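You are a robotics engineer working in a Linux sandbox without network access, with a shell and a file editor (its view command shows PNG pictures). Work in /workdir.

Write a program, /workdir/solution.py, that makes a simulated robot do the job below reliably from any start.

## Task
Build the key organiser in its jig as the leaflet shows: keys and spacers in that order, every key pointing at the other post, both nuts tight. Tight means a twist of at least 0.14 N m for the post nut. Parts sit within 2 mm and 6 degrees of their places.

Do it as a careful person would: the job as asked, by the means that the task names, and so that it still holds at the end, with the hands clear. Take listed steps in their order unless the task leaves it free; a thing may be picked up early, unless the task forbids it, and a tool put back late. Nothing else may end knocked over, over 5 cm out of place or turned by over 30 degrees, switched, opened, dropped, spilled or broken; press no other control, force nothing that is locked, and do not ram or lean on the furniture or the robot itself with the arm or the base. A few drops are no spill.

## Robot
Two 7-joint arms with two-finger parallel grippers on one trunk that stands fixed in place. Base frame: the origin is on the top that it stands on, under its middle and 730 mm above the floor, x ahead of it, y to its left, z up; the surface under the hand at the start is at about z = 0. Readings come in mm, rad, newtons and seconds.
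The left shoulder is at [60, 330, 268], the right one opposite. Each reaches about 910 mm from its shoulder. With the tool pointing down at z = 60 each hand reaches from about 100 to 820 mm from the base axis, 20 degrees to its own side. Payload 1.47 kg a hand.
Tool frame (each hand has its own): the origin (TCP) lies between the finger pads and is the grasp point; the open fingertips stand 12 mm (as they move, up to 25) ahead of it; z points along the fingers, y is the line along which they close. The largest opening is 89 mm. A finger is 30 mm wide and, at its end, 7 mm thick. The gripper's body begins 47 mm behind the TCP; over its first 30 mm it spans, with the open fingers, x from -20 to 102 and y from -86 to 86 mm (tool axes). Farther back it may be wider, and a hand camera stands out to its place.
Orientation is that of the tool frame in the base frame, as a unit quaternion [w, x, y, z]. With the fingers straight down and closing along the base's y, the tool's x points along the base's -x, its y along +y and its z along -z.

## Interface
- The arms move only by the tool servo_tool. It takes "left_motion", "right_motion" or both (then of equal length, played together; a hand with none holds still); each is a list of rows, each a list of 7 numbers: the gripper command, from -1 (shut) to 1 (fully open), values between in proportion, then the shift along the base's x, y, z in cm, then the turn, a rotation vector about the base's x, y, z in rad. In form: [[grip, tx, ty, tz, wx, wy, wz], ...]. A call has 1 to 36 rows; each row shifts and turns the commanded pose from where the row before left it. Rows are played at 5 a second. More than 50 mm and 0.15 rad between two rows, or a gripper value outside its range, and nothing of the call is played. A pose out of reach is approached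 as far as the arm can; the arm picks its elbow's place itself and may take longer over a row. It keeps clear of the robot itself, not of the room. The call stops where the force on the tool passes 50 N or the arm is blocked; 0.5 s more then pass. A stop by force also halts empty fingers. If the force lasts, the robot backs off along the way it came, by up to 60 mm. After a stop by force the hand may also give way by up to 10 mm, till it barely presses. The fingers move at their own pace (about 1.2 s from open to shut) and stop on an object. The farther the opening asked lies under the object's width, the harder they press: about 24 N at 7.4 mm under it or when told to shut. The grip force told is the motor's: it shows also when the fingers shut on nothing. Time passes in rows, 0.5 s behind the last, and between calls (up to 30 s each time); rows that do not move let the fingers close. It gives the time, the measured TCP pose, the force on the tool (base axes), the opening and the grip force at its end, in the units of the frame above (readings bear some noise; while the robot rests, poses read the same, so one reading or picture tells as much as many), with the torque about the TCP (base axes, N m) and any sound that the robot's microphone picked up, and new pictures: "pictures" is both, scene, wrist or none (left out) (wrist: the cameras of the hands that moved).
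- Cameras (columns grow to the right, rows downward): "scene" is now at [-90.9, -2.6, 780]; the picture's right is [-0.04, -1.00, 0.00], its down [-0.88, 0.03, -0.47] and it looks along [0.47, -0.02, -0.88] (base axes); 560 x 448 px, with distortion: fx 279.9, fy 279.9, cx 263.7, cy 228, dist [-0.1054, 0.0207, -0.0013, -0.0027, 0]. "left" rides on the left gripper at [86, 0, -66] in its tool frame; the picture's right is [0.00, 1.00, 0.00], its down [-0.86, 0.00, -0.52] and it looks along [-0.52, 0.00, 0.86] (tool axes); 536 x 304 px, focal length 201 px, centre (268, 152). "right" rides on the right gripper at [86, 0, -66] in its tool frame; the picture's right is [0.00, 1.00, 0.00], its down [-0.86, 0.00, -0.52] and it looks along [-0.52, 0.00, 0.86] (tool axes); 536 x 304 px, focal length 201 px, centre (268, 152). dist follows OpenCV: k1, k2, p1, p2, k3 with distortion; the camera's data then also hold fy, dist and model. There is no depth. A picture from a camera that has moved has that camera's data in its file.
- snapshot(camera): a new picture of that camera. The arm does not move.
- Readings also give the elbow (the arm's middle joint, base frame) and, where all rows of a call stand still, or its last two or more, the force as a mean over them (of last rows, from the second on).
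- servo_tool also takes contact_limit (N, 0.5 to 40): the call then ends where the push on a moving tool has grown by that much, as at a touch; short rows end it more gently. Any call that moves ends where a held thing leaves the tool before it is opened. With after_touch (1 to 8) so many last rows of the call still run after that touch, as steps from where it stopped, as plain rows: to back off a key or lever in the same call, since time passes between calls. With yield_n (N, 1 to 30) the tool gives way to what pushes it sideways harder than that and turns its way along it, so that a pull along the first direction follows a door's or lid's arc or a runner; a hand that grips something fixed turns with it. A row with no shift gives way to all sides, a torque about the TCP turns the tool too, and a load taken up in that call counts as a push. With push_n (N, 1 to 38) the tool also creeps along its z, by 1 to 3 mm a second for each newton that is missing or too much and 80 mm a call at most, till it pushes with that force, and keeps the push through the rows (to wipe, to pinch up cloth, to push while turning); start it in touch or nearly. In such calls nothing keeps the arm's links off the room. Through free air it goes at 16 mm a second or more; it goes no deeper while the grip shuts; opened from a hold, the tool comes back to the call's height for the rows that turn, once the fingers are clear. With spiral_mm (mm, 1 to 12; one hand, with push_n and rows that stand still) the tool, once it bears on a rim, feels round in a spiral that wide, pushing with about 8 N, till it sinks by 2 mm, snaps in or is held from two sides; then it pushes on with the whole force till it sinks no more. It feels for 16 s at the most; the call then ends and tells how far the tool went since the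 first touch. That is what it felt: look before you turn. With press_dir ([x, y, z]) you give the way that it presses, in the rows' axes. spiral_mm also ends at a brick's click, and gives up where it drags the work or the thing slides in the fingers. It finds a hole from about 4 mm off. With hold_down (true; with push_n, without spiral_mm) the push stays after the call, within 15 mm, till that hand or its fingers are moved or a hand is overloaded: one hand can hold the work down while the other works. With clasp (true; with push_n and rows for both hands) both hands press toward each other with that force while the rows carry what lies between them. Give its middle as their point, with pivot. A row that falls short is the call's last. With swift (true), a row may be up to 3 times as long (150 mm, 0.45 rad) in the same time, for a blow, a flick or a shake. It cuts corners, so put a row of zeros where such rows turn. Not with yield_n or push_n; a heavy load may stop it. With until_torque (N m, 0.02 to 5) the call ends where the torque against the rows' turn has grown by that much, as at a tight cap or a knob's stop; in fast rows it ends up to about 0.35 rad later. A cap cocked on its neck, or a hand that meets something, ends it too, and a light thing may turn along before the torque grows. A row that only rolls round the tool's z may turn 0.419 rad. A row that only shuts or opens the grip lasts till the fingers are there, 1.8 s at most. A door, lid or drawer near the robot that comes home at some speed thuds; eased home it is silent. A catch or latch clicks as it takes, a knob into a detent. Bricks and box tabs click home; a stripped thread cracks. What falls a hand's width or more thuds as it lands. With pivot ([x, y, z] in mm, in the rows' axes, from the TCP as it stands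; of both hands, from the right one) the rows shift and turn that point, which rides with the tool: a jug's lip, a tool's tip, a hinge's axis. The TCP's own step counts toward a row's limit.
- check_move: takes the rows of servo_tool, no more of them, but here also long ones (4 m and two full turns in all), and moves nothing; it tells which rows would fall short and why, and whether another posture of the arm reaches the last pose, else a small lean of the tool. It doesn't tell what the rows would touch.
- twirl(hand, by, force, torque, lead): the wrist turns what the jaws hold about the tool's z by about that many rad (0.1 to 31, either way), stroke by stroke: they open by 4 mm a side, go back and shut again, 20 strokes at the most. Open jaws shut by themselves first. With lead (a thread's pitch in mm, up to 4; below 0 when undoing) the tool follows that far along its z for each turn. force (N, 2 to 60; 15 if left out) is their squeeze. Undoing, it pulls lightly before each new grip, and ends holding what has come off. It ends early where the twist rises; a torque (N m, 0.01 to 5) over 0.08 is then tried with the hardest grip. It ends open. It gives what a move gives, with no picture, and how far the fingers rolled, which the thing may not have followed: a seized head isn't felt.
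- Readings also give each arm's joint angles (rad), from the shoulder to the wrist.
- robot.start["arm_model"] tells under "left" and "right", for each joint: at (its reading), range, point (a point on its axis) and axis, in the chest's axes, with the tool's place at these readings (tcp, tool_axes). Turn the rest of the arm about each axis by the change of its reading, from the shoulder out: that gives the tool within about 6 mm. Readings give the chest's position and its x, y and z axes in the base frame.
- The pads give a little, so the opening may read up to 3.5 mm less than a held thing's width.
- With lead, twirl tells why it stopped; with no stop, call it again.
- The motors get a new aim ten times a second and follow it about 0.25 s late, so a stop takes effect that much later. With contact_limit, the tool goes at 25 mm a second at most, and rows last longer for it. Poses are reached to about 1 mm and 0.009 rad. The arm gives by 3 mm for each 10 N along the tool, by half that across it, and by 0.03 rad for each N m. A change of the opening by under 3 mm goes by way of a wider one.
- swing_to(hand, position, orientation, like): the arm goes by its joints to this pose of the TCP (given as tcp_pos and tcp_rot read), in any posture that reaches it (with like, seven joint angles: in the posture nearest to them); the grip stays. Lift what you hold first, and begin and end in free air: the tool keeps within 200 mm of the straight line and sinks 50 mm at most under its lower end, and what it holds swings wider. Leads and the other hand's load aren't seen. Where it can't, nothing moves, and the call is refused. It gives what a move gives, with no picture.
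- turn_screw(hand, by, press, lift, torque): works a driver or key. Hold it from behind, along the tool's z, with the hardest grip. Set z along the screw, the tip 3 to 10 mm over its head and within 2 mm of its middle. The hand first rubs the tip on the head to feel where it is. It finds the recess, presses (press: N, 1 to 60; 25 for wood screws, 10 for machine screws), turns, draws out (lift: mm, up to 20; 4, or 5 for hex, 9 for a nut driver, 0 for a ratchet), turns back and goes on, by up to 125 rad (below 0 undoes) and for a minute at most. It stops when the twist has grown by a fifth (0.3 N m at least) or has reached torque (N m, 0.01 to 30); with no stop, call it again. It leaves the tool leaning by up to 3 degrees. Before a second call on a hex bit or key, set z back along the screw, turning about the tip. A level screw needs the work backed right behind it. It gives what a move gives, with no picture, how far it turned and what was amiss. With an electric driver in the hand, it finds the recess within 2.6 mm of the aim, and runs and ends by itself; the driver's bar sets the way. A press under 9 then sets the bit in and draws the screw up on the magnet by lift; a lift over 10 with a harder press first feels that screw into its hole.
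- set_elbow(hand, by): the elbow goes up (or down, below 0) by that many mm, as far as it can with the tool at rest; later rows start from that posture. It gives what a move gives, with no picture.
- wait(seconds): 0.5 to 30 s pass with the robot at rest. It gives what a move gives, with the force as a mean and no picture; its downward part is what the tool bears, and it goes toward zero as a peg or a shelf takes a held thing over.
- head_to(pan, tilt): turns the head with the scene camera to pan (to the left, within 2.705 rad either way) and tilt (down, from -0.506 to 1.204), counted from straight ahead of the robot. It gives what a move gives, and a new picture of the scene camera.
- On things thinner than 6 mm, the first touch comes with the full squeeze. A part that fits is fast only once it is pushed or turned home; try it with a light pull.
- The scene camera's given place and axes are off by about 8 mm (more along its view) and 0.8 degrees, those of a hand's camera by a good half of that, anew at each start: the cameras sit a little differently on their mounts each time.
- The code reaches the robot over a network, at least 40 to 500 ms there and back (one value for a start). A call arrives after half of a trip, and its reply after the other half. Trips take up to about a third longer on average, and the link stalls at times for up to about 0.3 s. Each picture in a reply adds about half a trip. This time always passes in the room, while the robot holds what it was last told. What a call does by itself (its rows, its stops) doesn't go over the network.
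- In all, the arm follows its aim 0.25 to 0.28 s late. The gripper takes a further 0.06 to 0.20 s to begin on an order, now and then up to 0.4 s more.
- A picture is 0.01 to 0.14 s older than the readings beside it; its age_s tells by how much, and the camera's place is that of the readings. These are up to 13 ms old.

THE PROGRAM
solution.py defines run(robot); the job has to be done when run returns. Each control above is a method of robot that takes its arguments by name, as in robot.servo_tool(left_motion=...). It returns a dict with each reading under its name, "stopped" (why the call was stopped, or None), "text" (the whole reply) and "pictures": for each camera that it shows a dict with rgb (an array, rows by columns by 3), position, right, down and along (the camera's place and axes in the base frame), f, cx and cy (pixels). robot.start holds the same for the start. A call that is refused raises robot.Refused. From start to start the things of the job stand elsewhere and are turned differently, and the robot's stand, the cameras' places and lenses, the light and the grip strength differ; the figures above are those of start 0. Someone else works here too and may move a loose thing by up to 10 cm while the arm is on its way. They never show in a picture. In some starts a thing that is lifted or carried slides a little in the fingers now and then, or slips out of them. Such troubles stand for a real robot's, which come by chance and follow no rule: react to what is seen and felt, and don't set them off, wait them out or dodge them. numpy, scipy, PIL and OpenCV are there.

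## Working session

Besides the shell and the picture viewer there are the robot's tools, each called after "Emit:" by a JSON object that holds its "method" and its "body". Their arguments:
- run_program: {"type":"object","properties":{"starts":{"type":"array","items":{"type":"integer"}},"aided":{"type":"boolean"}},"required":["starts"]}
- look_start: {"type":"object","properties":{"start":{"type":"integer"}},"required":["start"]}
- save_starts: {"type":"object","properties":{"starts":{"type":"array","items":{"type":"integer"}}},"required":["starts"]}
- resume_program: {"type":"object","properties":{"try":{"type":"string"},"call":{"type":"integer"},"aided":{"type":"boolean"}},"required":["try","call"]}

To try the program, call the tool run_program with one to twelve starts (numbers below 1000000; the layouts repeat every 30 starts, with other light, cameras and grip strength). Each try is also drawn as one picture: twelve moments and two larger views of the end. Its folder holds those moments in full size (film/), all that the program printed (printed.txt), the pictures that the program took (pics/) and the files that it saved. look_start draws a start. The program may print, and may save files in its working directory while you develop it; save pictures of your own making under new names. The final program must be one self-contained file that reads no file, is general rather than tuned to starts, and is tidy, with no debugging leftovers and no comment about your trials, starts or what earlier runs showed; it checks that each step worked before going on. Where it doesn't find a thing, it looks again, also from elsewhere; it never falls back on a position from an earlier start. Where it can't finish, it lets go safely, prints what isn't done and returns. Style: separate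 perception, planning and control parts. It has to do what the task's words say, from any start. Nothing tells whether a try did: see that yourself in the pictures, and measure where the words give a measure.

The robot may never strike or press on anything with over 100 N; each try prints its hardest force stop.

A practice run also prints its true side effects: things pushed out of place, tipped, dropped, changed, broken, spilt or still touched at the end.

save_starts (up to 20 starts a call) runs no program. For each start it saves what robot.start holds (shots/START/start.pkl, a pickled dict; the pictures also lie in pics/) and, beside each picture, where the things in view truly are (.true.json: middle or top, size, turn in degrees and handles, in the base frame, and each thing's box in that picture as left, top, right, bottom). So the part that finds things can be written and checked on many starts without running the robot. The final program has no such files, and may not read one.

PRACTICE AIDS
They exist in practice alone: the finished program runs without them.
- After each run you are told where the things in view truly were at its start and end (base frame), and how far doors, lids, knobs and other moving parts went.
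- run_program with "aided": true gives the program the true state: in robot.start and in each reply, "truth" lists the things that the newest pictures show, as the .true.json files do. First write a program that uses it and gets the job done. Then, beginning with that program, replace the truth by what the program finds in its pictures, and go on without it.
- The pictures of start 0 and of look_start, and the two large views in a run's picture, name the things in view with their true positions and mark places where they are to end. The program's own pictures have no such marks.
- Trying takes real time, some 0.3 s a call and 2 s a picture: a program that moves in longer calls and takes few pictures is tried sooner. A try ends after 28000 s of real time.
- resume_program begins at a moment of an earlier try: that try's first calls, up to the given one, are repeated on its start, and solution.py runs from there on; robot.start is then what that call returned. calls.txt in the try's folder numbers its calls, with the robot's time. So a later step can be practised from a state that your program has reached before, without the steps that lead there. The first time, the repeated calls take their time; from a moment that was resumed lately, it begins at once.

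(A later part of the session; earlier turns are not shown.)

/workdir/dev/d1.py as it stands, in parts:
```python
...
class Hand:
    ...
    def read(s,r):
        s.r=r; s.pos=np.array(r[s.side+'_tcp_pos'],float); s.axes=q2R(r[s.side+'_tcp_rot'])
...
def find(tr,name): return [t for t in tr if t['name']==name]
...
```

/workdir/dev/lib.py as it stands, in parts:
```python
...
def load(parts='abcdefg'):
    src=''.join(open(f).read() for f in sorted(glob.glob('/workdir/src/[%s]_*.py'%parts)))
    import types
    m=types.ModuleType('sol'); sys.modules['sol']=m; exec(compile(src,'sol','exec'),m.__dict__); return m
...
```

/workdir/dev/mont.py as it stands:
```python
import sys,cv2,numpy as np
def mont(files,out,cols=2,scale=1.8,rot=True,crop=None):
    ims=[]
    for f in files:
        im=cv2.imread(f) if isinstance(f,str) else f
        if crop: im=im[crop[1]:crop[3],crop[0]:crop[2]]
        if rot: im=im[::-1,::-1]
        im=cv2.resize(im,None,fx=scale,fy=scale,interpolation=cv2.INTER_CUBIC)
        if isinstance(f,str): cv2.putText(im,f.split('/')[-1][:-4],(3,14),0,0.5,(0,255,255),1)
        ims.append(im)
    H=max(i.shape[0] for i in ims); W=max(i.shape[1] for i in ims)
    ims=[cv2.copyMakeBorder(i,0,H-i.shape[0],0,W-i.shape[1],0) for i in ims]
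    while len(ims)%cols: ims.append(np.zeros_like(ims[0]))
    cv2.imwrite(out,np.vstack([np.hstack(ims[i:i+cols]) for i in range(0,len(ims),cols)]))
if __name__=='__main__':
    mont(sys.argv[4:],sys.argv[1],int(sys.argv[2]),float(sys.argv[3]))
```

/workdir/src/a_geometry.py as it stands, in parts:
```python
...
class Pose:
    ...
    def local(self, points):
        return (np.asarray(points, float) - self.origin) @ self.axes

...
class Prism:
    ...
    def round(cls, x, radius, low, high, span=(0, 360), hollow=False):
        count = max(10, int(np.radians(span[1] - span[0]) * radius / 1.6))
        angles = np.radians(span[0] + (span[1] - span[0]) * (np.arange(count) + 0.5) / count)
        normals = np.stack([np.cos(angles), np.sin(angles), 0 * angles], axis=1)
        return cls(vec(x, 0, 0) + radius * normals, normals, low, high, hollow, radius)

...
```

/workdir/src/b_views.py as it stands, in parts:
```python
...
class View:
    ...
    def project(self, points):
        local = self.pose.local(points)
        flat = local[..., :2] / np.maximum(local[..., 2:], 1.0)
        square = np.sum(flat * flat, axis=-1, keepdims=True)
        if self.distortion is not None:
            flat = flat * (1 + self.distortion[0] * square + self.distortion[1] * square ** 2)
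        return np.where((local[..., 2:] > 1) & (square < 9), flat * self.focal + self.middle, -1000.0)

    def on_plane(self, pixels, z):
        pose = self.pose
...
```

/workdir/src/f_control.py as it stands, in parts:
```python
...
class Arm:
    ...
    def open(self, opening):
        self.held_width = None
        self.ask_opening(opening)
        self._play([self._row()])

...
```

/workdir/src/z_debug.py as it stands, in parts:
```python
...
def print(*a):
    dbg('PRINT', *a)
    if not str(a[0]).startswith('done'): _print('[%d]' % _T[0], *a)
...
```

```bash
cd /workdir; cat src/f_control.py src/z_debug.py
```

```text
# ======================================================================================
# Control
# ======================================================================================

PARKED = {side: Aim(vec(270, 450 * sign, 250), 90.0 * sign) for side, sign in WINDING.items()}
PARKED_JOINTS = [-0.5, -0.6, 0.0, 2.6, 0.0, 1.1, -2.1]
MOST_ROWS = 36
NUT_TORQUE = 0.2


class Slipped(Failure):
    """The part has left the fingers."""


class Arm:
    """One arm with its gripper and its camera. Every move starts from the pose that was last measured."""

    def __init__(self, robot, side):
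        self.robot, self.side = robot, side
        self.mount = Mount()
        self.mat = self.jig = None
        self.grip, self.held_width = 1.0, None
        self._read(robot.start)

    def _read(self, reply):
        def reading(name):
            return np.array(reply[f"{self.side}_{name}"], float)

        self.reply = reply
        self.pose = Pose(reading("tcp_pos"), Rotation.from_quat(np.roll(reading("tcp_rot"), -1)).as_matrix())
        self.opening, self.force, self.joints = float(reading("grip_width")), reading("force"), reading("joint angles")

    def _call(self, control, **arguments):
        try:
            self._read(control(**arguments))
        except self.robot.Refused as refusal:
            raise Failure(f"the {self.side} arm refused a move ({refusal})") from None

    @property
    def aim(self):
        """The measured pose; the last joint tells how the wrist is wound."""
        about = outward(self.side, self.pose.origin) + WINDING[self.side] * (np.degrees(self.joints[6]) + 180)
        yaw = about + wrap(heading(self.pose.axes[:, 1]) - 90 - about)
        back = -self.pose.axes[:, 2]
        return Aim(self.pose.origin, yaw, float(np.degrees(np.arctan2(back @ toward(yaw), back[2]))))

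    def _way_to(self, aim):
        """The shift and the rotation vector from the measured pose to an aim."""
        return aim.position - self.pose.origin, Rotation.from_matrix(aim.pose.axes @ self.pose.axes.T).as_rotvec()

    def _is_near(self, aim):
        shift, rotation = self._way_to(aim)
        return length(shift) < 7 and length(rotation) < 0.08

    def _row(self, shift=(0, 0, 0), rotation=(0, 0, 0)):
        return [self.grip, *(float(mm) / 10 for mm in shift), *map(float, rotation)]

    def _rows(self, aims, stretch=1.0):
        """Rows that lead through the aims, each within the limits of a row times the stretch."""
        step, turn_step = 45.0 * stretch, 7.6 * stretch
        rows, start, pose = [], self.aim, self.pose
        for goal in aims:
            distance, swing = length(goal.position - start.position), np.hypot(goal.yaw - start.yaw, goal.pitch - start.pitch)
            askew = np.degrees(Rotation.from_matrix(pose.axes @ start.pose.axes.T).magnitude())
            swing += askew * max(swing / turn_step, 1)
            if distance < 0.05 and swing < 0.05:
                continue
            count = int(max(distance / step, swing / turn_step)) + 1
            for share in np.arange(1, count + 1) / count:
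                following = Aim(*(a + share * (b - a) for a, b in zip(astuple(start), astuple(goal)))).pose
                rows.append(self._row(following.origin - pose.origin,
                                      Rotation.from_matrix(following.axes @ pose.axes.T).as_rotvec()))
                pose = following
            start = goal
        return rows or [self._row()]

    def _play(self, rows, pictures=None, **options):
        """Plays rows, and tells whether a touch or anything else stopped them."""
        for first in range(0, len(rows), MOST_ROWS):
            last = {"pictures": pictures} if pictures and first + MOST_ROWS >= len(rows) else {}
            self._call(self.robot.servo_tool, **{f"{self.side}_motion": rows[first:first + MOST_ROWS]}, **options, **last)
            if self.held_width and self.opening < self.held_width - 5:
                self.held_width = None
                raise Slipped(f"it slipped out of the {self.side} hand")
            if self.reply["stopped"]:
                return True
        return False

    def _route(self, aim):
        """Up, across and down."""
        here, height = self.aim, max(aim.position[2], TRAVEL_HEIGHT)
        route = [here.lifted()] if here.position[2] < TRAVEL_HEIGHT - 8 else []
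        return route + [replace(aim, position=at_height(aim.position, height))] + [aim] * int(height > aim.position[2])

    def can_reach(self, *aims):
        """Whether the arm can travel to the first aim and go straight on through the others."""
        route = self._route(aims[0]) + list(aims[1:])
        for stretch in (1, 1.5, 2.2, 3.3):
            rows = self._rows(route, stretch)
            if len(rows) <= MOST_ROWS:
                break
        try:
            return "fall short" not in self.robot.check_move(**{f"{self.side}_motion": rows})["text"]
        except self.robot.Refused:
            return False

    def move(self, *aims, look=False):
        """Goes through the aims in free air; with look, returns the camera's view at the end."""
        pause = [self._row()] * 2
        for rows in (self._rows(aims) + pause * look, pause):
            if self._play(rows, "wrist" if look else None):
                break
            if self._is_near(aims[-1]):
                return self._view() if look else None
        raise Failure(f"the {self.side} hand did not arrive ({self.reply['stopped'] or 'out of reach'})")

    def travel(self, aim, look=False):
        return self.move(*self._route(aim), look=look)

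    def view_from(self, aim):
        """The camera's view from an aim, or None where the arm doesn't get there."""
        try:
            return self.travel(aim, look=True) if aim and self.can_reach(aim) else None
        except Slipped:
            raise
        except Failure:
            return None

    def _view(self):
        return View(self.reply["pictures"][self.side], self.mount, self.pose, self.opening)

    def nudge(self, shift, rotation=(0, 0, 0)):
        self._play([self._row(shift, rotation)])

    def settle(self, aim, tolerance=0.5):
        """Creeps up on an aim, since the joints don't follow the last millimetre of a move."""
        for _ in range(8):
            shift, rotation = self._way_to(aim)
            if self.force[2] > 3:
                shift[2] = max(shift[2], 0.7)
            if length(shift[:2]) < tolerance and abs(shift[2]) < tolerance + 0.1 and length(rotation) < 0.008:
                return
            self.nudge(0.6 * shift, 0.6 * rotation)
        if length(self._way_to(aim)[0]) > 3:
            raise Failure(f"the {self.side} hand fell short of its aim")

    def lower(self, depth, limit, step=3.0):
        """Goes straight down, slowly, and tells whether it touched something."""
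        count = int(max(depth, 0) / step) + 1
        return self._play([self._row(-depth / count * UP)] * count, contact_limit=limit)

    def rise(self, look=False):
        return self.move(self.aim.lifted(), look=look)

    def ask_opening(self, opening):
        """Sets the opening that the fingers take during the next move."""
        self.grip = float(np.clip(2 * opening / FULLY_OPEN - 1, -1, 1))

    def open(self, opening):
        self.held_width = None
        self.ask_opening(opening)
        self._play([self._row()])

    def shut_on(self, width):
        """Shuts the fingers and tells whether they hold something of this width."""
        self.open(0)
        self.held_width = width if -3.0 < self.opening - width < 2.0 else None
        return self.held_width is not None

    def park(self):
        """Takes the hand out of the other's way, and its elbow back into the usual posture."""
        parked = PARKED[self.side]
        if length(self.pose.origin - parked.position) > 20 or abs(self.aim.yaw - parked.yaw) > 10:
            self.ask_opening(FULLY_OPEN)
            with suppress(Failure):
                self.travel(parked)
        if max(abs(self.joints[2]), abs(self.joints[4])) > 0.7 or length(self.pose.origin - parked.position) > 60:
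            with suppress(Failure):
                self.move(self.aim.raised(max(200 - self.pose.origin[2], 0)))
                self._call(self.robot.swing_to, hand=self.side, position=parked.position.tolist(), like=PARKED_JOINTS,
                           orientation=np.roll(Rotation.from_matrix(parked.pose.axes).as_quat(), 1).tolist())

    def touch_down(self, aim, reach):
        """Goes down from over an aim till it touches, and tells how far over the aim that was; None without a touch."""
        self.settle(aim.raised(reach), 1.0)
        touched = self.lower(2 * reach, 3, step=0.8)
        return self.pose.origin[2] - aim.position[2] if touched or self.force[2] > 2.5 else None

    def find_post(self, aim, mouth, depth):
        """Feels the held part's hole onto the post, whose top it meets at this aim, and sinks it by the depth."""
        target = aim.pose.place(mouth)
        touches = 0
        for _ in range(70):
            hole = self.pose.place(mouth)
            gap = hole[2] - target[2]
            if gap < -depth:
                return True
            sweep = max(touches - 3, 0)
            miss = (target + 0.45 * np.sqrt(sweep) * toward(137.5 * sweep) - hole)[:2]
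            if self.force[2] > 2.5:
                touches += 1
                self.nudge((*0.7 * miss, 0.4 if self.force[2] > 6 else 0))
            elif length(miss) > 0.6 and gap > -0.8:
                self.nudge((*0.6 * miss, -0.15))
            else:
                self.nudge((*0.3 * miss, -0.7))
        return False

    def slide_down(self, z):
        """Lowers a part along its post till it or the fingertips bear, and tells whether the TCP got near to z."""
        for _ in range(5):
            self.lower(self.pose.origin[2] - z + 0.5, 6)
            if self.pose.origin[2] - z < 3.2:
                return True
            self.nudge((*np.clip(0.15 * self.force[:2], -1, 1), 0.5))
        return False

    def _twirl(self, by):
        self.held_width = None
        self._call(self.robot.twirl, hand=self.side, by=by, lead=float(np.copysign(THREAD_LEAD, by)), torque=NUT_TORQUE)
        self.ask_opening(self.opening)

    def screw(self, most):
        """Screws the nut between the fingers down by so many rad at most, and tells whether it came tight."""
        while most > 1:
            self._twirl(min(most, 31))
            if self.reply["stopped"]:
                return "torque asked" in self.reply["stopped"]
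            most -= max(abs(self.reply["fingers rolled"]), 1)
        return False

    def unscrew(self, by):
        self._twirl(-by)


# ---- development only
import pickle, time, traceback
_LOG = open('log.txt', 'w'); _PICS = []; _ROBOT = [None]; _T = [0]
np.set_printoptions(suppress=True, precision=2, linewidth=200)
def dbg(*a):
    _LOG.write('[%6.1f] ' % _T[0] + ' '.join(str(np.round(x, 2)) if isinstance(x, (float, np.floating, np.ndarray)) else str(x) for x in a) + '\n'); _LOG.flush()
_print = print
def print(*a):
    dbg('PRINT', *a)
    if not str(a[0]).startswith('done'): _print('[%d]' % _T[0], *a)
_read0 = Arm._read
def _read(self, reply):
    _read0(self, reply); _T[0] = reply.get('time', 0)
    if reply.get('stopped') and 'touch' not in reply['stopped'] and 'as much as was asked' not in reply['stopped']: dbg('  STOP', self.side, reply['stopped'][:150], self.pose.origin, self.force)
    for l in reply['text'].split('\n'):
        if 'out of reach' in l or 'sound' in l or 'heard' in l or 'microphone' in l: dbg('  TEXT', l[:200])
Arm._read = _read
_view0 = Arm._view
def _view(self):
    v = _view0(self); v.id = len(_PICS); v.truth = self.reply.get('truth') or []
    d = dict(self.reply['pictures'][self.side]); d.update(side=self.side, tcp=(self.pose.origin, self.pose.axes), opening=self.opening, truth=v.truth, mount=(self.mount.pose.origin, self.mount.pose.axes), t=_T[0], q=self.joints, load=self.held_width,
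        mat=self.mat and (self.mat.origin, self.mat.axes), jig=self.jig and (self.jig.origin, self.jig.axes))
    _PICS.append(d)
    with open('pics.pkl', 'ab') as f: pickle.dump(d, f)
    return v
Arm._view = _view
def _near(v, p, r=25):
    return [(t['name'][:12], t['centre'], t.get('yaw'), t.get('tilt')) for t in sorted(v.truth, key=lambda t: length(np.array(t.get('centre', [0, 0, 0])) - p))[:2] if 'centre' in t and length(np.array(t['centre']) - p) < r]
def _wrap(name, report, cls=None):
    f = getattr(cls, name) if cls else globals()[name]
    def g(*a, **k):
        t = _T[0]; r = f(*a, **k)
        try: dbg(name, *report(r, *a), '(%.0fs)' % (_T[0] - t))
        except Exception as e: dbg(name, 'dbg error', repr(e))
        return r
    setattr(cls, name, g) if cls else globals().__setitem__(name, g)
_wrap('finish', lambda r, s: (r, s.scatter, s.numbers[:6], s.mat.origin, s.mat.yaw, [len(x[0]) for x in s.sightings]), Calibration)
_wrap('find_jig', lambda r, v, m: (r.origin, r.yaw))
_wrap('find_parts', lambda r, v, room: ('#%d' % v.id, '; '.join(f"{p.name} {np.round(p.pose.origin[:2]).astype(int)} {p.score:.2f}" for p in r)))
_wrap('measure_flat', lambda r, v, p: ('#%d' % v[0].id, r.name, r.pose.origin, r.pose.yaw, 'up', r.pose.axes[2, 2], 'score', r.score, _near(v[-1], r.pose.origin, 15)))
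_wrap('measure_nut', lambda r, v, p, room: ('#%d+%d' % (v[0].id, len(v)), r.pose.origin, r.pose.axes[:, 2], 'score', r.score, r.doubtful, hole_darkness(v, r.pose, room), hole_darkness(v, r.pose @ Pose(axes=turn('x', 180)), room), _near(v[-1], r.pose.origin, 15)))
_wrap('measure_held', lambda r, v, k, e: ('#%d' % v.id, k.name, 'expected', e.origin, e.yaw, 'seen', r[0].origin, r[0].yaw, 'score', r[1], 'w', v.opening, 'tool', v.tool.origin, [(n, v.tool.local(c).round(1).tolist(), y, t) for n, c, y, t in _near(v, v.tool.place(e.origin), 18)[:1]]))
_wrap('measure_on_post', lambda r, v, k, s: ('#%d' % v.id, k.name, 'height', r[0], 'score', r[1], colour_name(v, s.shifted(k.height / 2 * UP)), [(t['name'][:9], t['centre'], t['yaw'], t['tilt']) for t in v.truth if 'centre' in t and length((np.array(t['centre']) - s.origin)[:2]) < 75 and t['centre'][2] > 30 and ('key' in t['name'] and 'organiser' not in t['name'] or abs(t['centre'][2] - s.origin[2]) < 2.5)]))
_wrap('measure_key_turn', lambda r, v, s: ('#%d' % v.id, r[0], 'score', r[1]))
_wrap('find_post', lambda r, a, aim, m, d: (r, a.pose.place(m) - aim.pose.place(m), a.force), Arm)
_wrap('slide_down', lambda r, a, z: (r, a.force), Arm)
_wrap('shut_on', lambda r, a, k: (r, a.opening, a.pose.origin, round(a.aim.yaw), round(a.aim.pitch), a.force), Arm)
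_wrap('touch_down', lambda r, a, aim, h: (r, a.force), Arm)
_wrap('line_up_keys', lambda r, j, a, *t: (t,), Job)
_wrap('press_home', lambda r, j, a, *t: (), Job)
_wrap('open', lambda r, a, w: (w, a.opening, a.pose.origin, a.force), Arm) if 1 else None
_wrap('_twirl', lambda r, a, b: (b, a.force, a.reply.get(a.side + '_ft_torque'), a.pose.origin, round(a.aim.yaw), a.reply.get('fingers rolled'), a.reply.get('strokes'), a.opening), Arm)
_wrap('set_down', lambda r, j, a, p, h, pitch: (pitch, h.origin, a.pose.origin, round(a.aim.yaw)), Job)
_wrap('park', lambda r, a: (a.side, a.joints), Arm) if False else None
_run0 = run
def run(robot):
    t = time.time()
    try: _run0(robot)
    except Exception:
        dbg(traceback.format_exc()); _print(traceback.format_exc()[-600:])
    dbg('END real', time.time() - t)
```

```bash
cd /workdir; cat src/g_job.py
```

```text
# ======================================================================================
# The job
# ======================================================================================

# Where to hold a camera when looking for parts, in the mat's frame.
LOOKOUTS = [(-20, 210), (-20, -210), (-130, -190), (50, 240), (50, -260), (-110, 0), (-130, 200), (60, 0),
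            (-120, -300), (-190, -80), (0, -400), (0, 400), (-190, 80), (-40, -100), (-40, 100)]
LOOKOUT_HEIGHT = 235.0
KIT = ((KEY, 5), (SPACER, 5), (COVER, 1), (NUT, 2))


@dataclass
class Step:
    """One part of the leaflet: what it is, which post it goes on, and over how many others."""
    kind: Kind
    colour: str
    by_ring: bool
    layer: int

    def __str__(self):
        name = f"{self.colour} key" if self.colour else self.kind.name
        post = "both posts" if self.kind is COVER else "the post by the ring" if self.by_ring else "the far post"
        return f"{name} on {post} (layer {self.layer + 1})"

    @property
    def sides(self):
        return ("left", "right") if self.kind in (KEY, COVER) else ("right", "left")

    def takes(self, part):
        return part.kind is self.kind and self.colour in (None, part.colour)


def leaflet_steps():
    steps = []
    for layer, (colour, by_ring) in enumerate(LEAFLET):
        steps += [Step(KEY, colour, by_ring, layer), Step(SPACER, None, not by_ring, layer)]
    steps.append(Step(COVER, None, False, len(LEAFLET)))
    return steps + [Step(NUT, None, by_ring, len(LEAFLET) + 1) for by_ring in (True, False)]


class Job:
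    def __init__(self, robot):
        self.robot = robot
        self.arms = {side: Arm(robot, side) for side in BASES}
        self.room = None
        self.failed_aims = []
        *flats, cover, first_nut, second_nut = leaflet_steps()
        self.to_do = ([("find the work", self.get_ready)]
                      + [(f"put the {step}", partial(self.do, step)) for step in flats]
                      + [("line up the keys", lambda: self.line_up_keys(self.use("left")))]
                      + [(f"put the {step}", partial(self.do, step)) for step in (cover, first_nut, second_nut)]
                      + [("check that the first nut is still tight", partial(self.retighten, first_nut))])

    def run(self):
        while self.to_do:
            name, action = self.to_do[0]
            action()
            self.to_do.pop(0)
            print("done:", name)

    def use(self, side):
        """Makes way for one arm, and sees the room as its camera does."""
        for other in self.arms.values():
            if other.side != side:
                other.park()
        arm = self.arms[side]
        self.room.mat, self.room.jig = arm.mat or self.room.mat, arm.jig or self.room.jig
        return arm

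    # ---- getting to know the table

    def get_ready(self):
        mat = find_mat([View(self.robot.start["pictures"]["scene"])], range(-24, 25, 3))
        for arm in self.arms.values():
            arm.park()
        for pan in (0.0, -0.5, 0.5):
            if mat is None:
                mat = find_mat([View(self.robot.head_to(pan=pan, tilt=1.05)["pictures"]["scene"])], range(-90, 90, 3))
        if mat is None:
            raise Failure("the mat was not found")
        self.room = Room(mat)
        for side in self.arms:
            if not any(self.calibrate(self.use(side), extra) for extra in (0, 12, 25)):
                raise Failure(f"the {side} camera did not find the mat's grid and the jig")
        for lookout in LOOKOUTS[:6]:
            self.survey(lookout)
            if all(sum(part.kind is kind for part in self.room.parts) >= count for kind, count in KIT):
                break
        self.room.rests = [part for part in self.room.parts if part.kind is not NUT]

    def calibrate(self, arm, extra_height):
        """Views the mat with the hand turned in many ways; that gives the camera's mount and the jig's place."""
        side, sign, guess = arm.side, WINDING[arm.side], self.room.mat
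        arm.mount.pose = Pose()
        eye = guess.place((0, 180 * sign, LOOKOUT_HEIGHT + extra_height))
        first = arm.travel(holding(side, CAMERA_IN_TOOL, eye, outward(side, eye) + 35 * sign, CAMERA_DOWN), look=True)
        mat = find_mat([first], guess.yaw + np.arange(-4, 5))
        if mat is None:
            return False
        calibration = Calibration(arm.mount, mat)
        calibration.add(first)
        for yaw, pitch in ((0, 0), (45, 31), (90, 0), (135, -12), (180, 0), (225, 28), (270, 0)):
            aim = wound(side, mat.place((0, 0, 85 + extra_height + abs(pitch) / 2)), mat.yaw + sign * yaw, pitch)
            if aim and arm.can_reach(aim):
                calibration.add(arm.move(aim, look=True))
        if not calibration.finish():
            return False
        arm.mat = calibration.mat
        arm.jig = find_jig(calibration.views[1:], arm.mat)
        return arm.jig is not None

    def survey(self, lookout):
        side = "left" if lookout[1] > 0 else "right"
        arm = self.use(side)
        eye = self.room.mat.place((*lookout, LOOKOUT_HEIGHT))
        self.look_down(arm, eye, usual_yaws(side, eye))

    def look_down(self, arm, eye, yaws):
        """Looks straight down from a place with the first yaw in reach, and notes the parts there."""
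        arm.ask_opening(FULLY_OPEN)
        for yaw in yaws:
            view = arm.view_from(viewpoint(arm.side, self.room, eye, yaw))
            if view:
                self.room.update(view, find_parts(view, self.room))
                return view
        return None

    def locate(self, step, side):
        """Finds a part for the step and measures it closely. Where none is known, it looks all over the table."""
        lookouts = sorted(LOOKOUTS, key=lambda lookout: length(
            (self.room.mat.place((*lookout, 0)) - self.arms[side].pose.origin)[:2]))
        rejected = []
        while len(rejected) < 8:
            known = [part for part in self.room.parts if step.takes(part)
                     and sum(length((part.pose.origin - place)[:2]) < 12 for place in rejected) < 2]
            if known:
                guess = max(known, key=lambda part: part.score + self.room.on_jig(part.pose.origin, 15))
                part = self.inspect(self.use(side), step, guess)
                if part:
                    return part
                rejected.append(guess.pose.origin)
            elif lookouts:
                self.survey(lookouts.pop(0))
            else:
                break
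        raise Failure("no such part was found")

    def inspect(self, arm, step, guess):
        """Looks at a part from close by and from more than one side."""
        eye, yaws = guess.pose.origin + 150 * UP, usual_yaws(arm.side, guess.pose.origin)
        above = self.look_down(arm, eye, yaws if step.kind is NUT else flat_yaws(arm.side, guess) + yaws)
        near = [part for part in self.room.parts
                if step.takes(part) and length((part.pose.origin - guess.pose.origin)[:2]) < 25]
        if above is None or not near:
            return None
        rough, yaw = max(near, key=lambda part: part.score), arm.aim.yaw
        if step.kind is NUT:
            aside = [arm.view_from(viewpoint(arm.side, self.room, eye + turn("z", yaw) @ shift, yaw))
                     for shift in ((0, 105, 0), (80, 0, 0), (0, -105, 0))]
            part = measure_nut([above, *filter(None, aside)], rough, self.room)
        else:
            close = arm.view_from(wound(arm.side, at_height(rough.pose.origin, max(rough.pose.origin[2] + 72, 98)), yaw))
            part = close and measure_flat([above, close], rough)
        return part if part and part.score > 0.17 else None

    # ---- handling parts

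    def do(self, step):
        """Tries a step till it has worked. A try that only readies the part doesn't count as a failure."""
        failures = 0
        for _ in range(24):
            arm = self.arms[step.sides[failures % 3 == 2]]
            try:
                if self.attempt(step, arm.side):
                    return
            except Slipped as slip:
                print(f"{step}: {slip}")
                self.let_go(arm)
                self.look_down(arm, at_height(arm.pose.origin, 215), usual_yaws(arm.side, arm.pose.origin))
            except Failure as failure:
                print(f"{step}: {failure}")
                self.let_go(arm)
                failures += 1
                if failures == 8:
                    break
        raise DeadEnd("it did not work in several tries")

    def attempt(self, step, side):
        part = self.locate(step, side)
        arm = self.use(side)
        grasp = self.choose_grasp(arm, part)
        self.failed_aims.append(grasp.aim)
        held = self.pick(arm, part, grasp)
        self.failed_aims.pop()
        if grasp.release_pitch is not None:
            self.set_down(arm, part, held, grasp.release_pitch)
            return False
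        return self.mount(arm, step, part, held)

    def choose_grasp(self, arm, part):
        """The best grip in reach; one that has failed before comes last."""
        plan = nut_grasps if part.kind is NUT else flat_grasps
        for avoided in (self.failed_aims, []):
            for grasp in islice(plan(arm.side, self.room, part), 150):
                if not any(map(grasp.aim.is_like, avoided)) and arm.can_reach(grasp.aim.raised(-3)):
                    return grasp
        raise Failure(f"the {arm.side} hand can't get at it")

    def pick(self, arm, part, grasp):
        """Grips a part and lifts it; returns its pose in the tool's frame."""
        self.descend(arm, grasp.aim, grasp.width + grasp.spare)
        if not arm.shut_on(grasp.width):
            arm.open(grasp.width + grasp.spare)
            raise Failure("the fingers did not get it")
        held = arm.pose.inverse() @ part.pose
        self.room.forget(part)
        arm.nudge(3 * UP)
        arm.move(grasp.aim.lifted())
        square = POINTING_DOWN if part.kind is COVER else held.axes
        return Pose(held.origin * (1, 0, 1), square)

    @staticmethod
    def descend(arm, aim, opening, depth=16):
        """Brings the open fingers down around something, feeling for what may be in their way."""
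        arm.ask_opening(opening)
        above = aim.raised(depth)
        if length((arm.pose.origin - above.position)[:2]) < 8 and abs(arm.aim.yaw - above.yaw) < 20:
            arm.move(replace(above, position=at_height(above.position, max(arm.pose.origin[2], above.position[2]))), above)
        else:
            arm.travel(above)
        arm.settle(above, 1.0)
        arm.lower(arm.pose.origin[2] - aim.position[2] - 2, 5)
        if arm.pose.origin[2] > aim.position[2] + 4.5:
            raise Failure("the fingers did not get all the way down")
        arm.settle(aim)

    def set_down(self, arm, part, held, pitch=0.0):
        """Lays the held part on a free place of the mat."""
        for aim in release_aims(arm.side, self.room, held, part.kind, pitch):
            if arm.can_reach(aim.raised(1), replace(aim, pitch=-15).raised(12)):
                arm.travel(aim.raised(14))
                arm.lower(16, 3, step=2.0)
                pose = arm.pose @ held
                arm.open(arm.opening + 14)
                arm.rise()
                self.room.parts.append(replace(part, pose=pose, score=2.0))
                return
        raise Failure("there is no place to set it down")

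    def let_go(self, arm):
        """Leaves the hand empty and clear of the work, whatever has gone wrong."""
        try:
            arm.rise()
            if arm.held_width:
                self.set_down(arm, Part(SPACER, "", Pose()), Pose((0, 0, 22), POINTING_DOWN))
                self.room.parts.pop()
        except Failure as failure:
            print(failure)

    # ---- work at the jig

    def mount(self, arm, step, part, held):
        """Puts the held part on its post, and tells whether it did; a part that is badly held is set down."""
        kind, seat = step.kind, seat_of(self.room, step.kind, step.by_ring, step.layer)
        aim, _ = threading_aim(arm.side, self.room, kind, held, seat)
        held_now = aim and self.check_grip(arm, kind, held, aim)
        if not held_now:
            self.set_down(arm, part, held)
            return False
        if not self.thread(arm, kind, held_now, seat):
            arm.rise()
            self.set_down(arm, part, held)
            raise Failure("its hole did not go over the post")
        self.room.stack_height = LAYER * step.layer + kind.height
        if kind is NUT:
            self.screw_down(arm, seat)
            return True
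        arm.slide_down(seat.origin[2] + held.origin[2])
        arm.open(kind.width + 7)
        if self.height_on_post(arm, kind, seat) > 2.6:
            self.press_home(arm, kind, seat)
        if kind is KEY:
            self.check_key(arm, seat, upside_down=held.axes[2, 2] > 0)
        return True

    @staticmethod
    def check_grip(arm, kind, held, aim):
        """Carries the part over its post and sees how it lies in the fingers; None if it has slid there."""
        seen, score = measure_held(arm.travel(aim.raised(16), look=True), kind, held)
        if abs(seen.origin[0] - held.origin[0]) > 1.7 or score < 0.1:
            print(f"the {kind.name} has slid in the fingers")
            return None
        return Pose((0.7 * held.origin + 0.3 * seen.origin) * (1, 0, 1), seen.axes if kind is KEY else held.axes)

    def thread(self, arm, kind, held, seat):
        """Gets the held part's hole over the post. A nut sinks so little that the post's top is felt for first."""
        aim, mouth = threading_aim(arm.side, self.room, kind, held, seat)
        if kind is NUT:
            beside = replace(aim, position=aim.position + 5.5 * aim.pose.axes[:, 1])
            arm.move(beside.raised(6))
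            height = arm.touch_down(beside, 4.0)
            if height is None:
                return False
            aim = aim.raised(height)
            arm.nudge(3 * UP)
        arm.move(aim.raised(5))
        arm.settle(aim.raised(3.5), 0.8)
        return arm.find_post(aim, mouth, 1.2 if kind is NUT else 2.0)

    def height_on_post(self, arm, kind, seat):
        """Lifts the hand off a part, and sees how high that sits over its seat."""
        height, score = measure_on_post(arm.rise(look=True), kind, seat)
        for yaw in usual_yaws(arm.side, seat.origin)[:3]:
            if score > 0.18:
                break
            view = arm.view_from(wound(arm.side, at_height(seat.origin, TRAVEL_HEIGHT + 10), yaw))
            height, score = measure_on_post(view, kind, seat) if view else (height, score)
        if score <= 0.18:
            raise Failure("it is not on its post")
        return height

    def press_home(self, arm, kind, seat):
        """Pushes down a part that sticks, with a fingertip on each side of its post."""
        aim = jig_aim(arm.side, self.room, seat.place((kind.hole, 0, kind.height / 2)), 12)
        arm.ask_opening(12)
        arm.travel(aim.lifted())
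        arm.settle(aim.lifted(), 1.0)
        home = arm.slide_down(aim.position[2] - 1)
        arm.rise()
        if not home:
            raise DeadEnd(f"the {kind.name} sticks on its post")

    def check_key(self, arm, seat, upside_down):
        """Sees that the topmost key points at the other post, and turns it there if it doesn't."""
        if upside_down:
            seat = seat @ Pose(axes=turn("x", 180))
        for _ in range(3):
            yaw = arm.aim.yaw
            aim = holding(arm.side, CAMERA_IN_TOOL, seat.place((25, -75, 0)) + 125 * UP - 30 * toward(yaw), yaw)
            view = arm.view_from(aim and aim.lifted())
            turned = abs(measure_key_turn(view, seat)[0]) if view else 10
            if turned < 4:
                return
            self.line_up_keys(arm, turned)

    def line_up_keys(self, arm, turned=5.0):
        """Pinches the blades lightly between the posts, which turns them all into line."""
        opening = BLADE_WIDTH + 8 + 90 * np.sin(np.radians(turned))
        aim = jig_aim(arm.side, self.room, self.room.jig.origin - (POST_LENGTH - 1) * UP, BLADE_WIDTH)
        for wider in (0, 15, 30):
            with suppress(Failure):
                self.descend(arm, aim, opening + wider, depth=34)
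                arm.open(BLADE_WIDTH - 1)
                in_line = arm.opening < BLADE_WIDTH + 2.5
                arm.open(BLADE_WIDTH + 10)
                if in_line:
                    arm.rise()
                    return
            arm.rise()
        print("the keys could not be pinched into line")

    def screw_down(self, arm, seat, most=48):
        """Turns the nut between the fingers till it is tight, and sees that it has then come down on the cover."""
        for _ in range(4):
            tight = arm.screw(most)
            arm.open(NUT.width + 12)
            height = self.height_on_post(arm, NUT, seat)
            if tight and height < 2.6:
                return
            self.reach_for_nut(arm, seat.shifted(height * UP))
            if tight:
                arm.unscrew(3)
        raise DeadEnd("the nut does not come tight")

    def reach_for_nut(self, arm, pose):
        aim = jig_aim(arm.side, self.room, pose.origin - (NUT_GRIP_DEPTH - 1) * UP, NUT.width)
        try:
            self.descend(arm, aim, NUT.width + 12)
        except Failure as failure:
            raise DeadEnd(f"the nut on the post is out of reach ({failure})") from None

    def retighten(self, step):
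        """The second nut presses the stack together, which may slacken the first."""
        arm = self.use(step.sides[0])
        seat = seat_of(self.room, NUT, step.by_ring, step.layer)
        self.reach_for_nut(arm, seat)
        self.screw_down(arm, seat, most=8)


def run(robot):
    job = Job(robot)
    try:
        job.run()
    except (Failure, DeadEnd, robot.Refused) as failure:
        print("stopped:", failure)
        print("not done:", "; ".join(name for name, _ in job.to_do))
    for arm in job.arms.values():
        job.let_go(arm)
        arm.park()
```

```bash
cd /workdir; ps aux | grep t_find | head; cat /tmp/find.txt; cat dev/cache.py dev/t_find.py dev/lib.py; ls runs | tail -20
```

```text
agent     3978  0.0  0.0   4320  2652 ?        S    21:58   0:00 grep t_find
"""iterate over recorded views"""
import sys,glob,pickle; sys.path.insert(0,'/workdir/dev')
from lib import *
def pics(run):
    with open('/workdir/runs/%s/pics.pkl'%run,'rb') as f:
        out=[]
        while True:
            try: out.append(pickle.load(f))
            except Exception: return out
def view(S,p,i=0,mount=None):
    if mount is None: mount=S.Mount(); mount.pose=S.Pose(*p['mount'])
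    v=S.View(p,mount,S.Pose(*p['tcp']),p['opening']); v.p=p; v.truth=p['truth']; v.id=i; return v
def runs(pat='013_*'): return sorted(d.split('/')[-1] for d in glob.glob('/workdir/runs/'+pat))
def is_above(p): return p['along'][2]<-.995 and p['jig'] is not None
KEYS={(60,297):'red',(-60,197):'blue',(60,197):'yellow',(-60,297):'green',(0,247):'white'}
def truth_parts(S,p):
    out=[]
    for t in p['truth']:
        if 'centre' not in t: continue
        c=np.array(t['centre'],float); n=t['name']
        if n=='house key':
            h=c-14.8*S.toward(t['yaw']); l=h-p['mat'][0]
            col=next((v for k,v in KEYS.items() if np.hypot(l[0]-k[0],l[1]-k[1])<8),'blue' if c[2]<20 else None)
            out.append(S.Part(S.KEY,col,S.Pose.level(h,t['yaw'])))
        elif n in('key spacer','organiser cover','post nut'):
            q=S.Part({'k':S.SPACER,'o':S.COVER,'p':S.NUT}[n[0]],n,S.Pose.level(c,t['yaw'])); q.tilt=t['tilt']; out.append(q)
    return out
import sys; sys.path.insert(0,'dev')
from cache import *; import collections; from multiprocessing import Pool
S=load()
def one(r):
  out=[]
  for i,p in enumerate(pics(r)):
    if not is_above(p) or (p['t']>650 and r[-2:] not in('42','43') or p['t']>400 and r[-2:] in('32','35')) and r[:3]=='013': continue
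    v=view(S,p,i); room=roomof(S,v); room.stack_height=max([0]+[t['centre'][2]+3-38.4 for t in p['truth'] if 'centre' in t and t['name'] in('house key','key spacer','post nut','organiser cover')]); F=S.find_parts(v,room); T=truth_parts(S,p); eye=v.pose.origin; used=set()
    for q in T:
        if q.pose.origin[2]>30: continue
        m=[f for f in F if f.kind is q.kind and np.linalg.norm((f.pose.origin-q.pose.origin)[:2])<10]; used|=set(m)
        good=[f for f in m if q.kind is not S.KEY or (f.colour==q.colour and abs(S.wrap(f.pose.yaw-q.pose.yaw))<12)]
        should=v.sees(v.project(np.r_[q.pose.origin+16*S.RING,q.spine])).all() and np.linalg.norm((q.pose.origin-eye)[:2])<eye[2]-35 and room.in_sight(q.pose.origin,eye)
        n=q.name if q.kind is not S.NUT else 'nut%d%s'%(q.tilt,'' if q.pose.origin[2]>15 else 't')
        if good: out.append((n,'TP',r,i,good[0].pose.origin,good[0].score))
        elif should or m: out.append((n,'FN',r,i,q.pose.origin,0))
    for f in F:
        if f not in used and not any(f.kind is q.kind and np.linalg.norm((f.pose.origin-q.pose.origin)[:2])<10 for q in T): out.append((f.name,'FP',r,i,f.pose.origin,f.score))
  return out
if __name__=='__main__':
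  import cv2; cv2.setNumThreads(1)
  R=sum(Pool(2).map(one,runs(sys.argv[1] if len(sys.argv)>1 else '013_*'),1),[]); pickle.dump(R,open('/tmp/find.pkl','wb'))
  D=collections.defaultdict(list)
  for x in R: D[x[:2]].append(x)
  for k in sorted(D): print(k,len(D[k]),np.percentile([x[5] for x in D[k]],(0,10,50,90,100)),[(x[2][9:],x[3]) for x in D[k][:6]] if k[1]!='TP' else '')
import glob,pickle,sys
import numpy as np
np.set_printoptions(suppress=True,precision=2,linewidth=200)
def load(parts='abcdefg'):
    src=''.join(open(f).read() for f in sorted(glob.glob('/workdir/src/[%s]_*.py'%parts)))
    import types
    m=types.ModuleType('sol'); sys.modules['sol']=m; exec(compile(src,'sol','exec'),m.__dict__); return m
def calib(S,P,side,tags=('survey','cal','jig')):
    mt=S.Mount(); Q=[p for p in P if p['side']==side]
    V=[S.View(p,mt,S.Pose(*p['tcp']),p.get('opening',89)) for p in Q]
    for v,p in zip(V,Q): v.tag=p.get('tag'); v.truth=p.get('truth')
    W=[v for v in V if v.tag in tags]
    C=S.Calibration(mt,S.find_mat(W[:1],[0]))
    for v in W: C.add(v)
    C.finish(); return C,V
def overlay(S,v,shape,pose,size=60,k=5,gain=.7,centre=None):
    import cv2
    c=v.project(pose.origin if centre is None else centre); c=np.round(c)
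    im=cv2.getRectSubPix(v.rgb,(size,size),(float(c[0])-.5,float(c[1])-.5)); o=c-size/2
    im=(255*(im.clip(0,255)/255)**gain).astype(np.uint8)[...,::-1]; im=cv2.resize(im,None,fx=k,fy=k,interpolation=cv2.INTER_CUBIC)
    if shape is not None:
      for u in v.project(S.visible_edges(shape,pose,v.pose.origin)[0]):
        cv2.circle(im,tuple(int(round(a)) for a in (u-o+.5)*k-.5),1,(0,255,255),-1)
    return im[::-1,::-1].copy()
def loadrun(S,name):
    d=glob.glob('/workdir/runs/'+name)[0]; out=[]
    with open(glob.glob(d+'/**/pics.pkl',recursive=True)[0],'rb') as f:
        while True:
            try: p=pickle.load(f)
            except Exception: break
            m=S.Mount(); m.pose=S.Pose(*p['mount']); v=S.View(p,m,S.Pose(*p['tcp']),p['opening']); v.p=p; v.truth=p['truth']; v.id=len(out); out.append(v)
    return out
def roomof(S,v):
    r=S.Room(S.Pose(*v.p['mat'])); r.jig=S.Pose(*v.p['jig']); return r
010_start0
011_start13
011_start2
011_start25
011_start26
012_start2
012_start25
012_start26
013_start30
013_start32
013_start33
013_start35
013_start38
013_start39
013_start41
013_start42
013_start43
013_start44
013_start55
013_start57
```

```bash
cd /workdir; python - <<'E'
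import re
p='src/b_views.py'; s=open(p).read()
s=s.replace('''        square = np.sum(flat * flat, axis=-1, keepdims=True)
        if self.distortion is not None:
            flat = flat * (1 + self.distortion[0] * square + self.distortion[1] * square ** 2)
        return np.where((local[..., 2:] > 1) & (square < 9), flat * self.focal + self.middle, -1000.0)
''','''        if self.distortion is not None:
            square = np.minimum(np.sum(flat * flat, axis=-1, keepdims=True), 3.0)
            flat = flat * (1 + self.distortion[0] * square + self.distortion[1] * square ** 2)
        return np.where(local[..., 2:] > 1, np.clip(flat, -10, 10) * self.focal + self.middle, -1000.0)
''')
open(p,'w').write(s)
E
python - <<'E'
import pickle,glob
import numpy as np
for d in sorted(glob.glob('/workdir/shots/*/start.pkl'))[:30]:
    s=pickle.load(open(d,'rb'))
    print(d.split('/')[-2],[(k,round(float(p['f']),1),p.get('dist') is not None and np.round(p['dist'],3).tolist()) for k,p in s['pictures'].items()])
E
sleep 100; cat /tmp/find.txt
```

```text
0 [('scene', 279.9, [-0.105, 0.021, -0.001, -0.003, 0.0]), ('right', 200.7, False), ('left', 200.7, False)]
1 [('scene', 332.6, [-0.105, 0.021, -0.001, -0.003, 0.0]), ('right', 200.7, False), ('left', 200.7, False)]
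10 [('scene', 347.9, [-0.105, 0.021, -0.001, -0.003, 0.0]), ('right', 200.7, False), ('left', 200.7, False)]
11 [('scene', 332.3, [-0.105, 0.021, -0.001, -0.003, 0.0]), ('right', 200.7, False), ('left', 200.7, False)]
12 [('scene', 315.3, [-0.105, 0.021, -0.001, -0.003, 0.0]), ('right', 200.7, False), ('left', 200.7, False)]
13 [('scene', 338.8, [-0.105, 0.021, -0.001, -0.003, 0.0]), ('right', 200.7, False), ('left', 200.7, False)]
14 [('scene', 270.6, [-0.105, 0.021, -0.001, -0.003, 0.0]), ('right', 200.7, False), ('left', 200.7, False)]
15 [('scene', 295.3, [-0.105, 0.021, -0.001, -0.003, 0.0]), ('right', 200.7, False), ('left', 200.7, False)]
16 [('scene', 331.1, [-0.105, 0.021, -0.001, -0.003, 0.0]), ('right', 200.7, False), ('left', 200.7, False)]
17 [('scene', 304.4, [-0.105, 0.021, -0.001, -0.003, 0.0]), ('right', 200.7, False), ('left', 200.7, False)]
18 [('scene', 329.5, [-0.105, 0.021, -0.001, -0.003, 0.0]), ('right', 200.7, False), ('left', 200.7, False)]
19 [('scene', 317.7, [-0.105, 0.021, -0.001, -0.003, 0.0]), ('right', 200.7, False), ('left', 200.7, False)]
2 [('scene', 306.8, [-0.105, 0.021, -0.001, -0.003, 0.0]), ('right', 200.7, False), ('left', 200.7, False)]
20 [('scene', 313.9, [-0.105, 0.021, -0.001, -0.003, 0.0]), ('right', 200.7, False), ('left', 200.7, False)]
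21 [('scene', 268.4, [-0.105, 0.021, -0.001, -0.003, 0.0]), ('right', 200.7, False), ('left', 200.7, False)]
22 [('scene', 311.2, [-0.105, 0.021, -0.001, -0.003, 0.0]), ('right', 200.7, False), ('left', 200.7, False)]
23 [('scene', 290.0, [-0.105, 0.021, -0.001, -0.003, 0.0]), ('right', 200.7, False), ('left', 200.7, False)]
24 [('scene', 287.4, [-0.105, 0.021, -0.001, -0.003, 0.0]), ('right', 200.7, False), ('left', 200.7, False)]
25 [('scene', 273.3, [-0.105, 0.021, -0.001, -0.003, 0.0]), ('right', 200.7, False), ('left', 200.7, False)]
26 [('scene', 337.6, [-0.105, 0.021, -0.001, -0.003, 0.0]), ('right', 200.7, False), ('left', 200.7, False)]
27 [('scene', 314.4, [-0.105, 0.021, -0.001, -0.003, 0.0]), ('right', 200.7, False), ('left', 200.7, False)]
28 [('scene', 342.6, [-0.105, 0.021, -0.001, -0.003, 0.0]), ('right', 200.7, False), ('left', 200.7, False)]
29 [('scene', 304.5, [-0.105, 0.021, -0.001, -0.003, 0.0]), ('right', 200.7, False), ('left', 200.7, False)]
3 [('scene', 304.3, [-0.105, 0.021, -0.001, -0.003, 0.0]), ('right', 200.7, False), ('left', 200.7, False)]
4 [('scene', 280.4, [-0.105, 0.021, -0.001, -0.003, 0.0]), ('right', 200.7, False), ('left', 200.7, False)]
5 [('scene', 345.5, [-0.105, 0.021, -0.001, -0.003, 0.0]), ('right', 200.7, False), ('left', 200.7, False)]
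6 [('scene', 266.3, [-0.105, 0.021, -0.001, -0.003, 0.0]), ('right', 200.7, False), ('left', 200.7, False)]
7 [('scene', 325.9, [-0.105, 0.021, -0.001, -0.003, 0.0]), ('right', 200.7, False), ('left', 200.7, False)]
8 [('scene', 314.2, [-0.105, 0.021, -0.001, -0.003, 0.0]), ('right', 200.7, False), ('left', 200.7, False)]
9 [('scene', 279.3, [-0.105, 0.021, -0.001, -0.003, 0.0]), ('right', 200.7, False), ('left', 200.7, False)]
('blue key', 'TP') 78 [0.58 0.67 0.7  0.73 0.73] 
('cover', 'FP') 3 [0.24 0.26 0.33 0.35 0.36] [('38', 59), ('41', 18), ('41', 78)]
('cover', 'TP') 206 [0.28 0.77 0.79 0.81 0.84] 
('green key', 'TP') 194 [0.25 0.4  0.52 0.6  0.64] 
('nut', 'FP') 195 [0.23 0.25 0.28 0.63 1.17] [('30', 45), ('30', 55), ('30', 62), ('30', 72), ('32', 16), ('32', 20)]
('nut0', 'FN') 3 [0. 0. 0. 0. 0.] [('41', 65), ('42', 20), ('42', 63)]
('nut0', 'TP') 400 [0.3  1.1  1.23 1.29 1.35] 
('nut0t', 'TP') 39 [0.84 0.95 1.01 1.14 1.17] 
('nut180t', 'TP') 25 [0.38 0.48 0.73 0.89 0.94] 
('nut90', 'TP') 4 [0.78 0.79 0.85 0.91 0.92] 
('nut90t', 'TP') 97 [0.3  0.59 0.81 0.94 1.01] 
('red key', 'TP') 30 [0.68 0.68 0.71 0.76 0.78] 
('spacer', 'FP') 9 [0.26 0.26 0.29 0.31 0.31] [('32', 58), ('33', 56), ('33', 73), ('33', 94), ('33', 107), ('39', 56)]
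('spacer', 'TP') 501 [0.27 0.42 0.54 0.58 0.63] 
('white key', 'TP') 215 [0.28 0.67 0.76 0.81 0.83] 
('yellow key', 'TP') 67 [0.7  0.72 0.78 0.82 0.83] 
```

```bash
cd /workdir; cat dev/t3.py; python - <<'E'
import pickle,numpy as np
np.set_printoptions(suppress=True,precision=1)
R=pickle.load(open('/tmp/find.pkl','rb'))
for x in sorted([x for x in R if x[1]=='FP' and (x[0]!='nut' or x[5]>0.36)],key=lambda x:(x[0],-x[5])): print(x[0],x[2][9:],x[3],x[4],round(x[5],2))
print([ (x[2][9:],x[3],round(x[5],2)) for x in R if x[1]=='TP' and x[0].startswith('nut') and x[5]<0.5])
E
```

```text
import sys; sys.path.insert(0,'dev')
from cache import *; from mont import mont; import cv2
S=load(); R=pickle.load(open('/tmp/find.pkl','rb'))
sel=[]
for k,n in ((('blue key','FN'),3),(('white key','FN'),4),(('nut0','FN'),3),(('cover','FP'),2),(('spacer','FP'),7),(('white key','FP'),1)):
    x=[r for r in R if r[:2]==k]; sel+=x[::max(1,len(x)//n)][:n]
x=sorted([r for r in R if r[:2]==('nut','FP')],key=lambda r:-r[5]); sel+=x[:140:7]
P={}; ims=[]
for n,t,r,i,c,s in sel:
    if r not in P: P[r]=pics(r)
    v=view(S,P[r][i],i); im=overlay(S,v,[S.Prism.round(0,14,0,0)],S.Pose(c),76,2.5,.9)
    cv2.putText(im,'%s %s %s#%d %.2f'%(n[:6],t,r[9:],i,s),(2,12),0,.42,(0,255,255),1); ims.append(im)
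mont(ims,'/tmp/m.png',8,1,rot=False)
cover 41 78 [ 255.3 -117.5   24.6] 0.36
cover 41 18 [ 255.5 -117.7   24.6] 0.33
cover 38 59 [253.4 -93.1  24.8] 0.24
nut 42 63 [ 140.9 -265.5    9.7] 1.17
nut 42 27 [ 141.1 -268.6    9.7] 1.17
nut 42 73 [ 139.7 -264.2    9.7] 1.15
nut 42 94 [ 140.5 -267.1    9.7] 1.13
nut 42 57 [ 146.2 -277.4    9.7] 1.12
nut 41 65 [ 192.9 -331.8    9.6] 1.12
nut 42 65 [ 144.1 -260.5    9.7] 1.11
nut 41 36 [ 191.1 -336.6    9.6] 1.06
nut 42 20 [ 142.5 -265.1    9.7] 1.05
nut 35 68 [ 155.1 -177.7   24.6] 1.01
nut 35 49 [ 155.5 -176.7   24.6] 0.94
nut 39 17 [ 359.4 -144.1   24.8] 0.73
nut 38 50 [354.8 148.4  23.3] 0.7
nut 57 31 [341.9 290.2  23.6] 0.7
nut 33 116 [ 300.1 -273.2   24.6] 0.68
nut 33 74 [295.6 189.9  24.6] 0.68
nut 38 31 [341.6 140.5  23.3] 0.68
nut 38 67 [357.3 145.   23.3] 0.68
nut 44 71 [296.  238.8  24.5] 0.65
nut 33 65 [ 300.3 -273.8   24.6] 0.63
nut 38 57 [344.9 139.   24.8] 0.62
nut 38 83 [341.  142.8  24.8] 0.6
nut 42 65 [ 360.1 -299.5   24.7] 0.59
nut 41 82 [ 409.4 -350.8   24.6] 0.57
nut 43 32 [ 354.8 -225.7   24.7] 0.56
nut 39 32 [ 305.3 -170.    24.8] 0.55
nut 33 84 [ 299.6 -275.3   24.6] 0.55
nut 33 82 [ 299.9 -275.3   24.6] 0.54
nut 32 27 [ 355.2 -169.8   24.8] 0.54
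nut 38 21 [345.8 137.2  24.8] 0.53
nut 30 45 [ 355.9 -168.8   24.6] 0.52
nut 38 84 [ 408.7 -350.5   24.8] 0.52
nut 33 27 [ 305.7 -270.8   24.6] 0.52
nut 33 92 [296.2 186.5  24.6] 0.52
nut 43 23 [ 354.5 -169.5   24.7] 0.52
nut 32 58 [ 159.9 -140.2    8.2] 0.52
nut 44 54 [297.5 236.7  24.5] 0.5
nut 41 65 [ 408.9 -354.3   24.6] 0.49
nut 35 75 [ 360.6 -254.7   24.6] 0.48
nut 41 60 [ 409.2 -346.7   24.6] 0.47
nut 44 81 [ 360.1 -255.5   24.5] 0.47
nut 38 74 [346.3 136.7  24.8] 0.46
nut 35 58 [ 361.1 -255.3   24.6] 0.44
nut 39 23 [ 306.  -225.4   24.8] 0.44
nut 41 84 [ 410.  -353.6   24.6] 0.43
nut 43 23 [ 356.  -223.5   24.7] 0.43
nut 33 27 [ 304.2 -324.8   24.6] 0.39
nut 43 85 [ 351.6 -221.7   24.7] 0.38
nut 38 65 [ 407.2 -354.6   24.8] 0.37
spacer 39 86 [65.3 -1.9  9.8] 0.31
spacer 33 56 [64.6  4.9  8.3] 0.31
spacer 33 73 [64.1  4.8  8.3] 0.3
spacer 33 107 [64.8  5.2  8.3] 0.3
spacer 33 94 [63.5  4.5  8.3] 0.29
spacer 39 73 [65.6 -3.9  9.8] 0.28
spacer 39 56 [65.9 -2.6  9.8] 0.26
spacer 42 56 [67.7  2.9  8.1] 0.26
spacer 32 58 [63.9  2.3  8.2] 0.26
[('30', 21, np.float64(0.43)), ('30', 57, np.float64(0.4)), ('30', 74, np.float64(0.38)), ('33', 59, np.float64(0.3)), ('33', 89, np.float64(0.34)), ('38', 45, np.float64(0.42)), ('42', 21, np.float64(0.44)), ('43', 41, np.float64(0.4)), ('44', 60, np.float64(0.34)), ('44', 77, np.float64(0.41)), ('44', 83, np.float64(0.45)), ('57', 36, np.float64(0.47)), ('57', 78, np.float64(0.31)), ('57', 88, np.float64(0.3))]
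```

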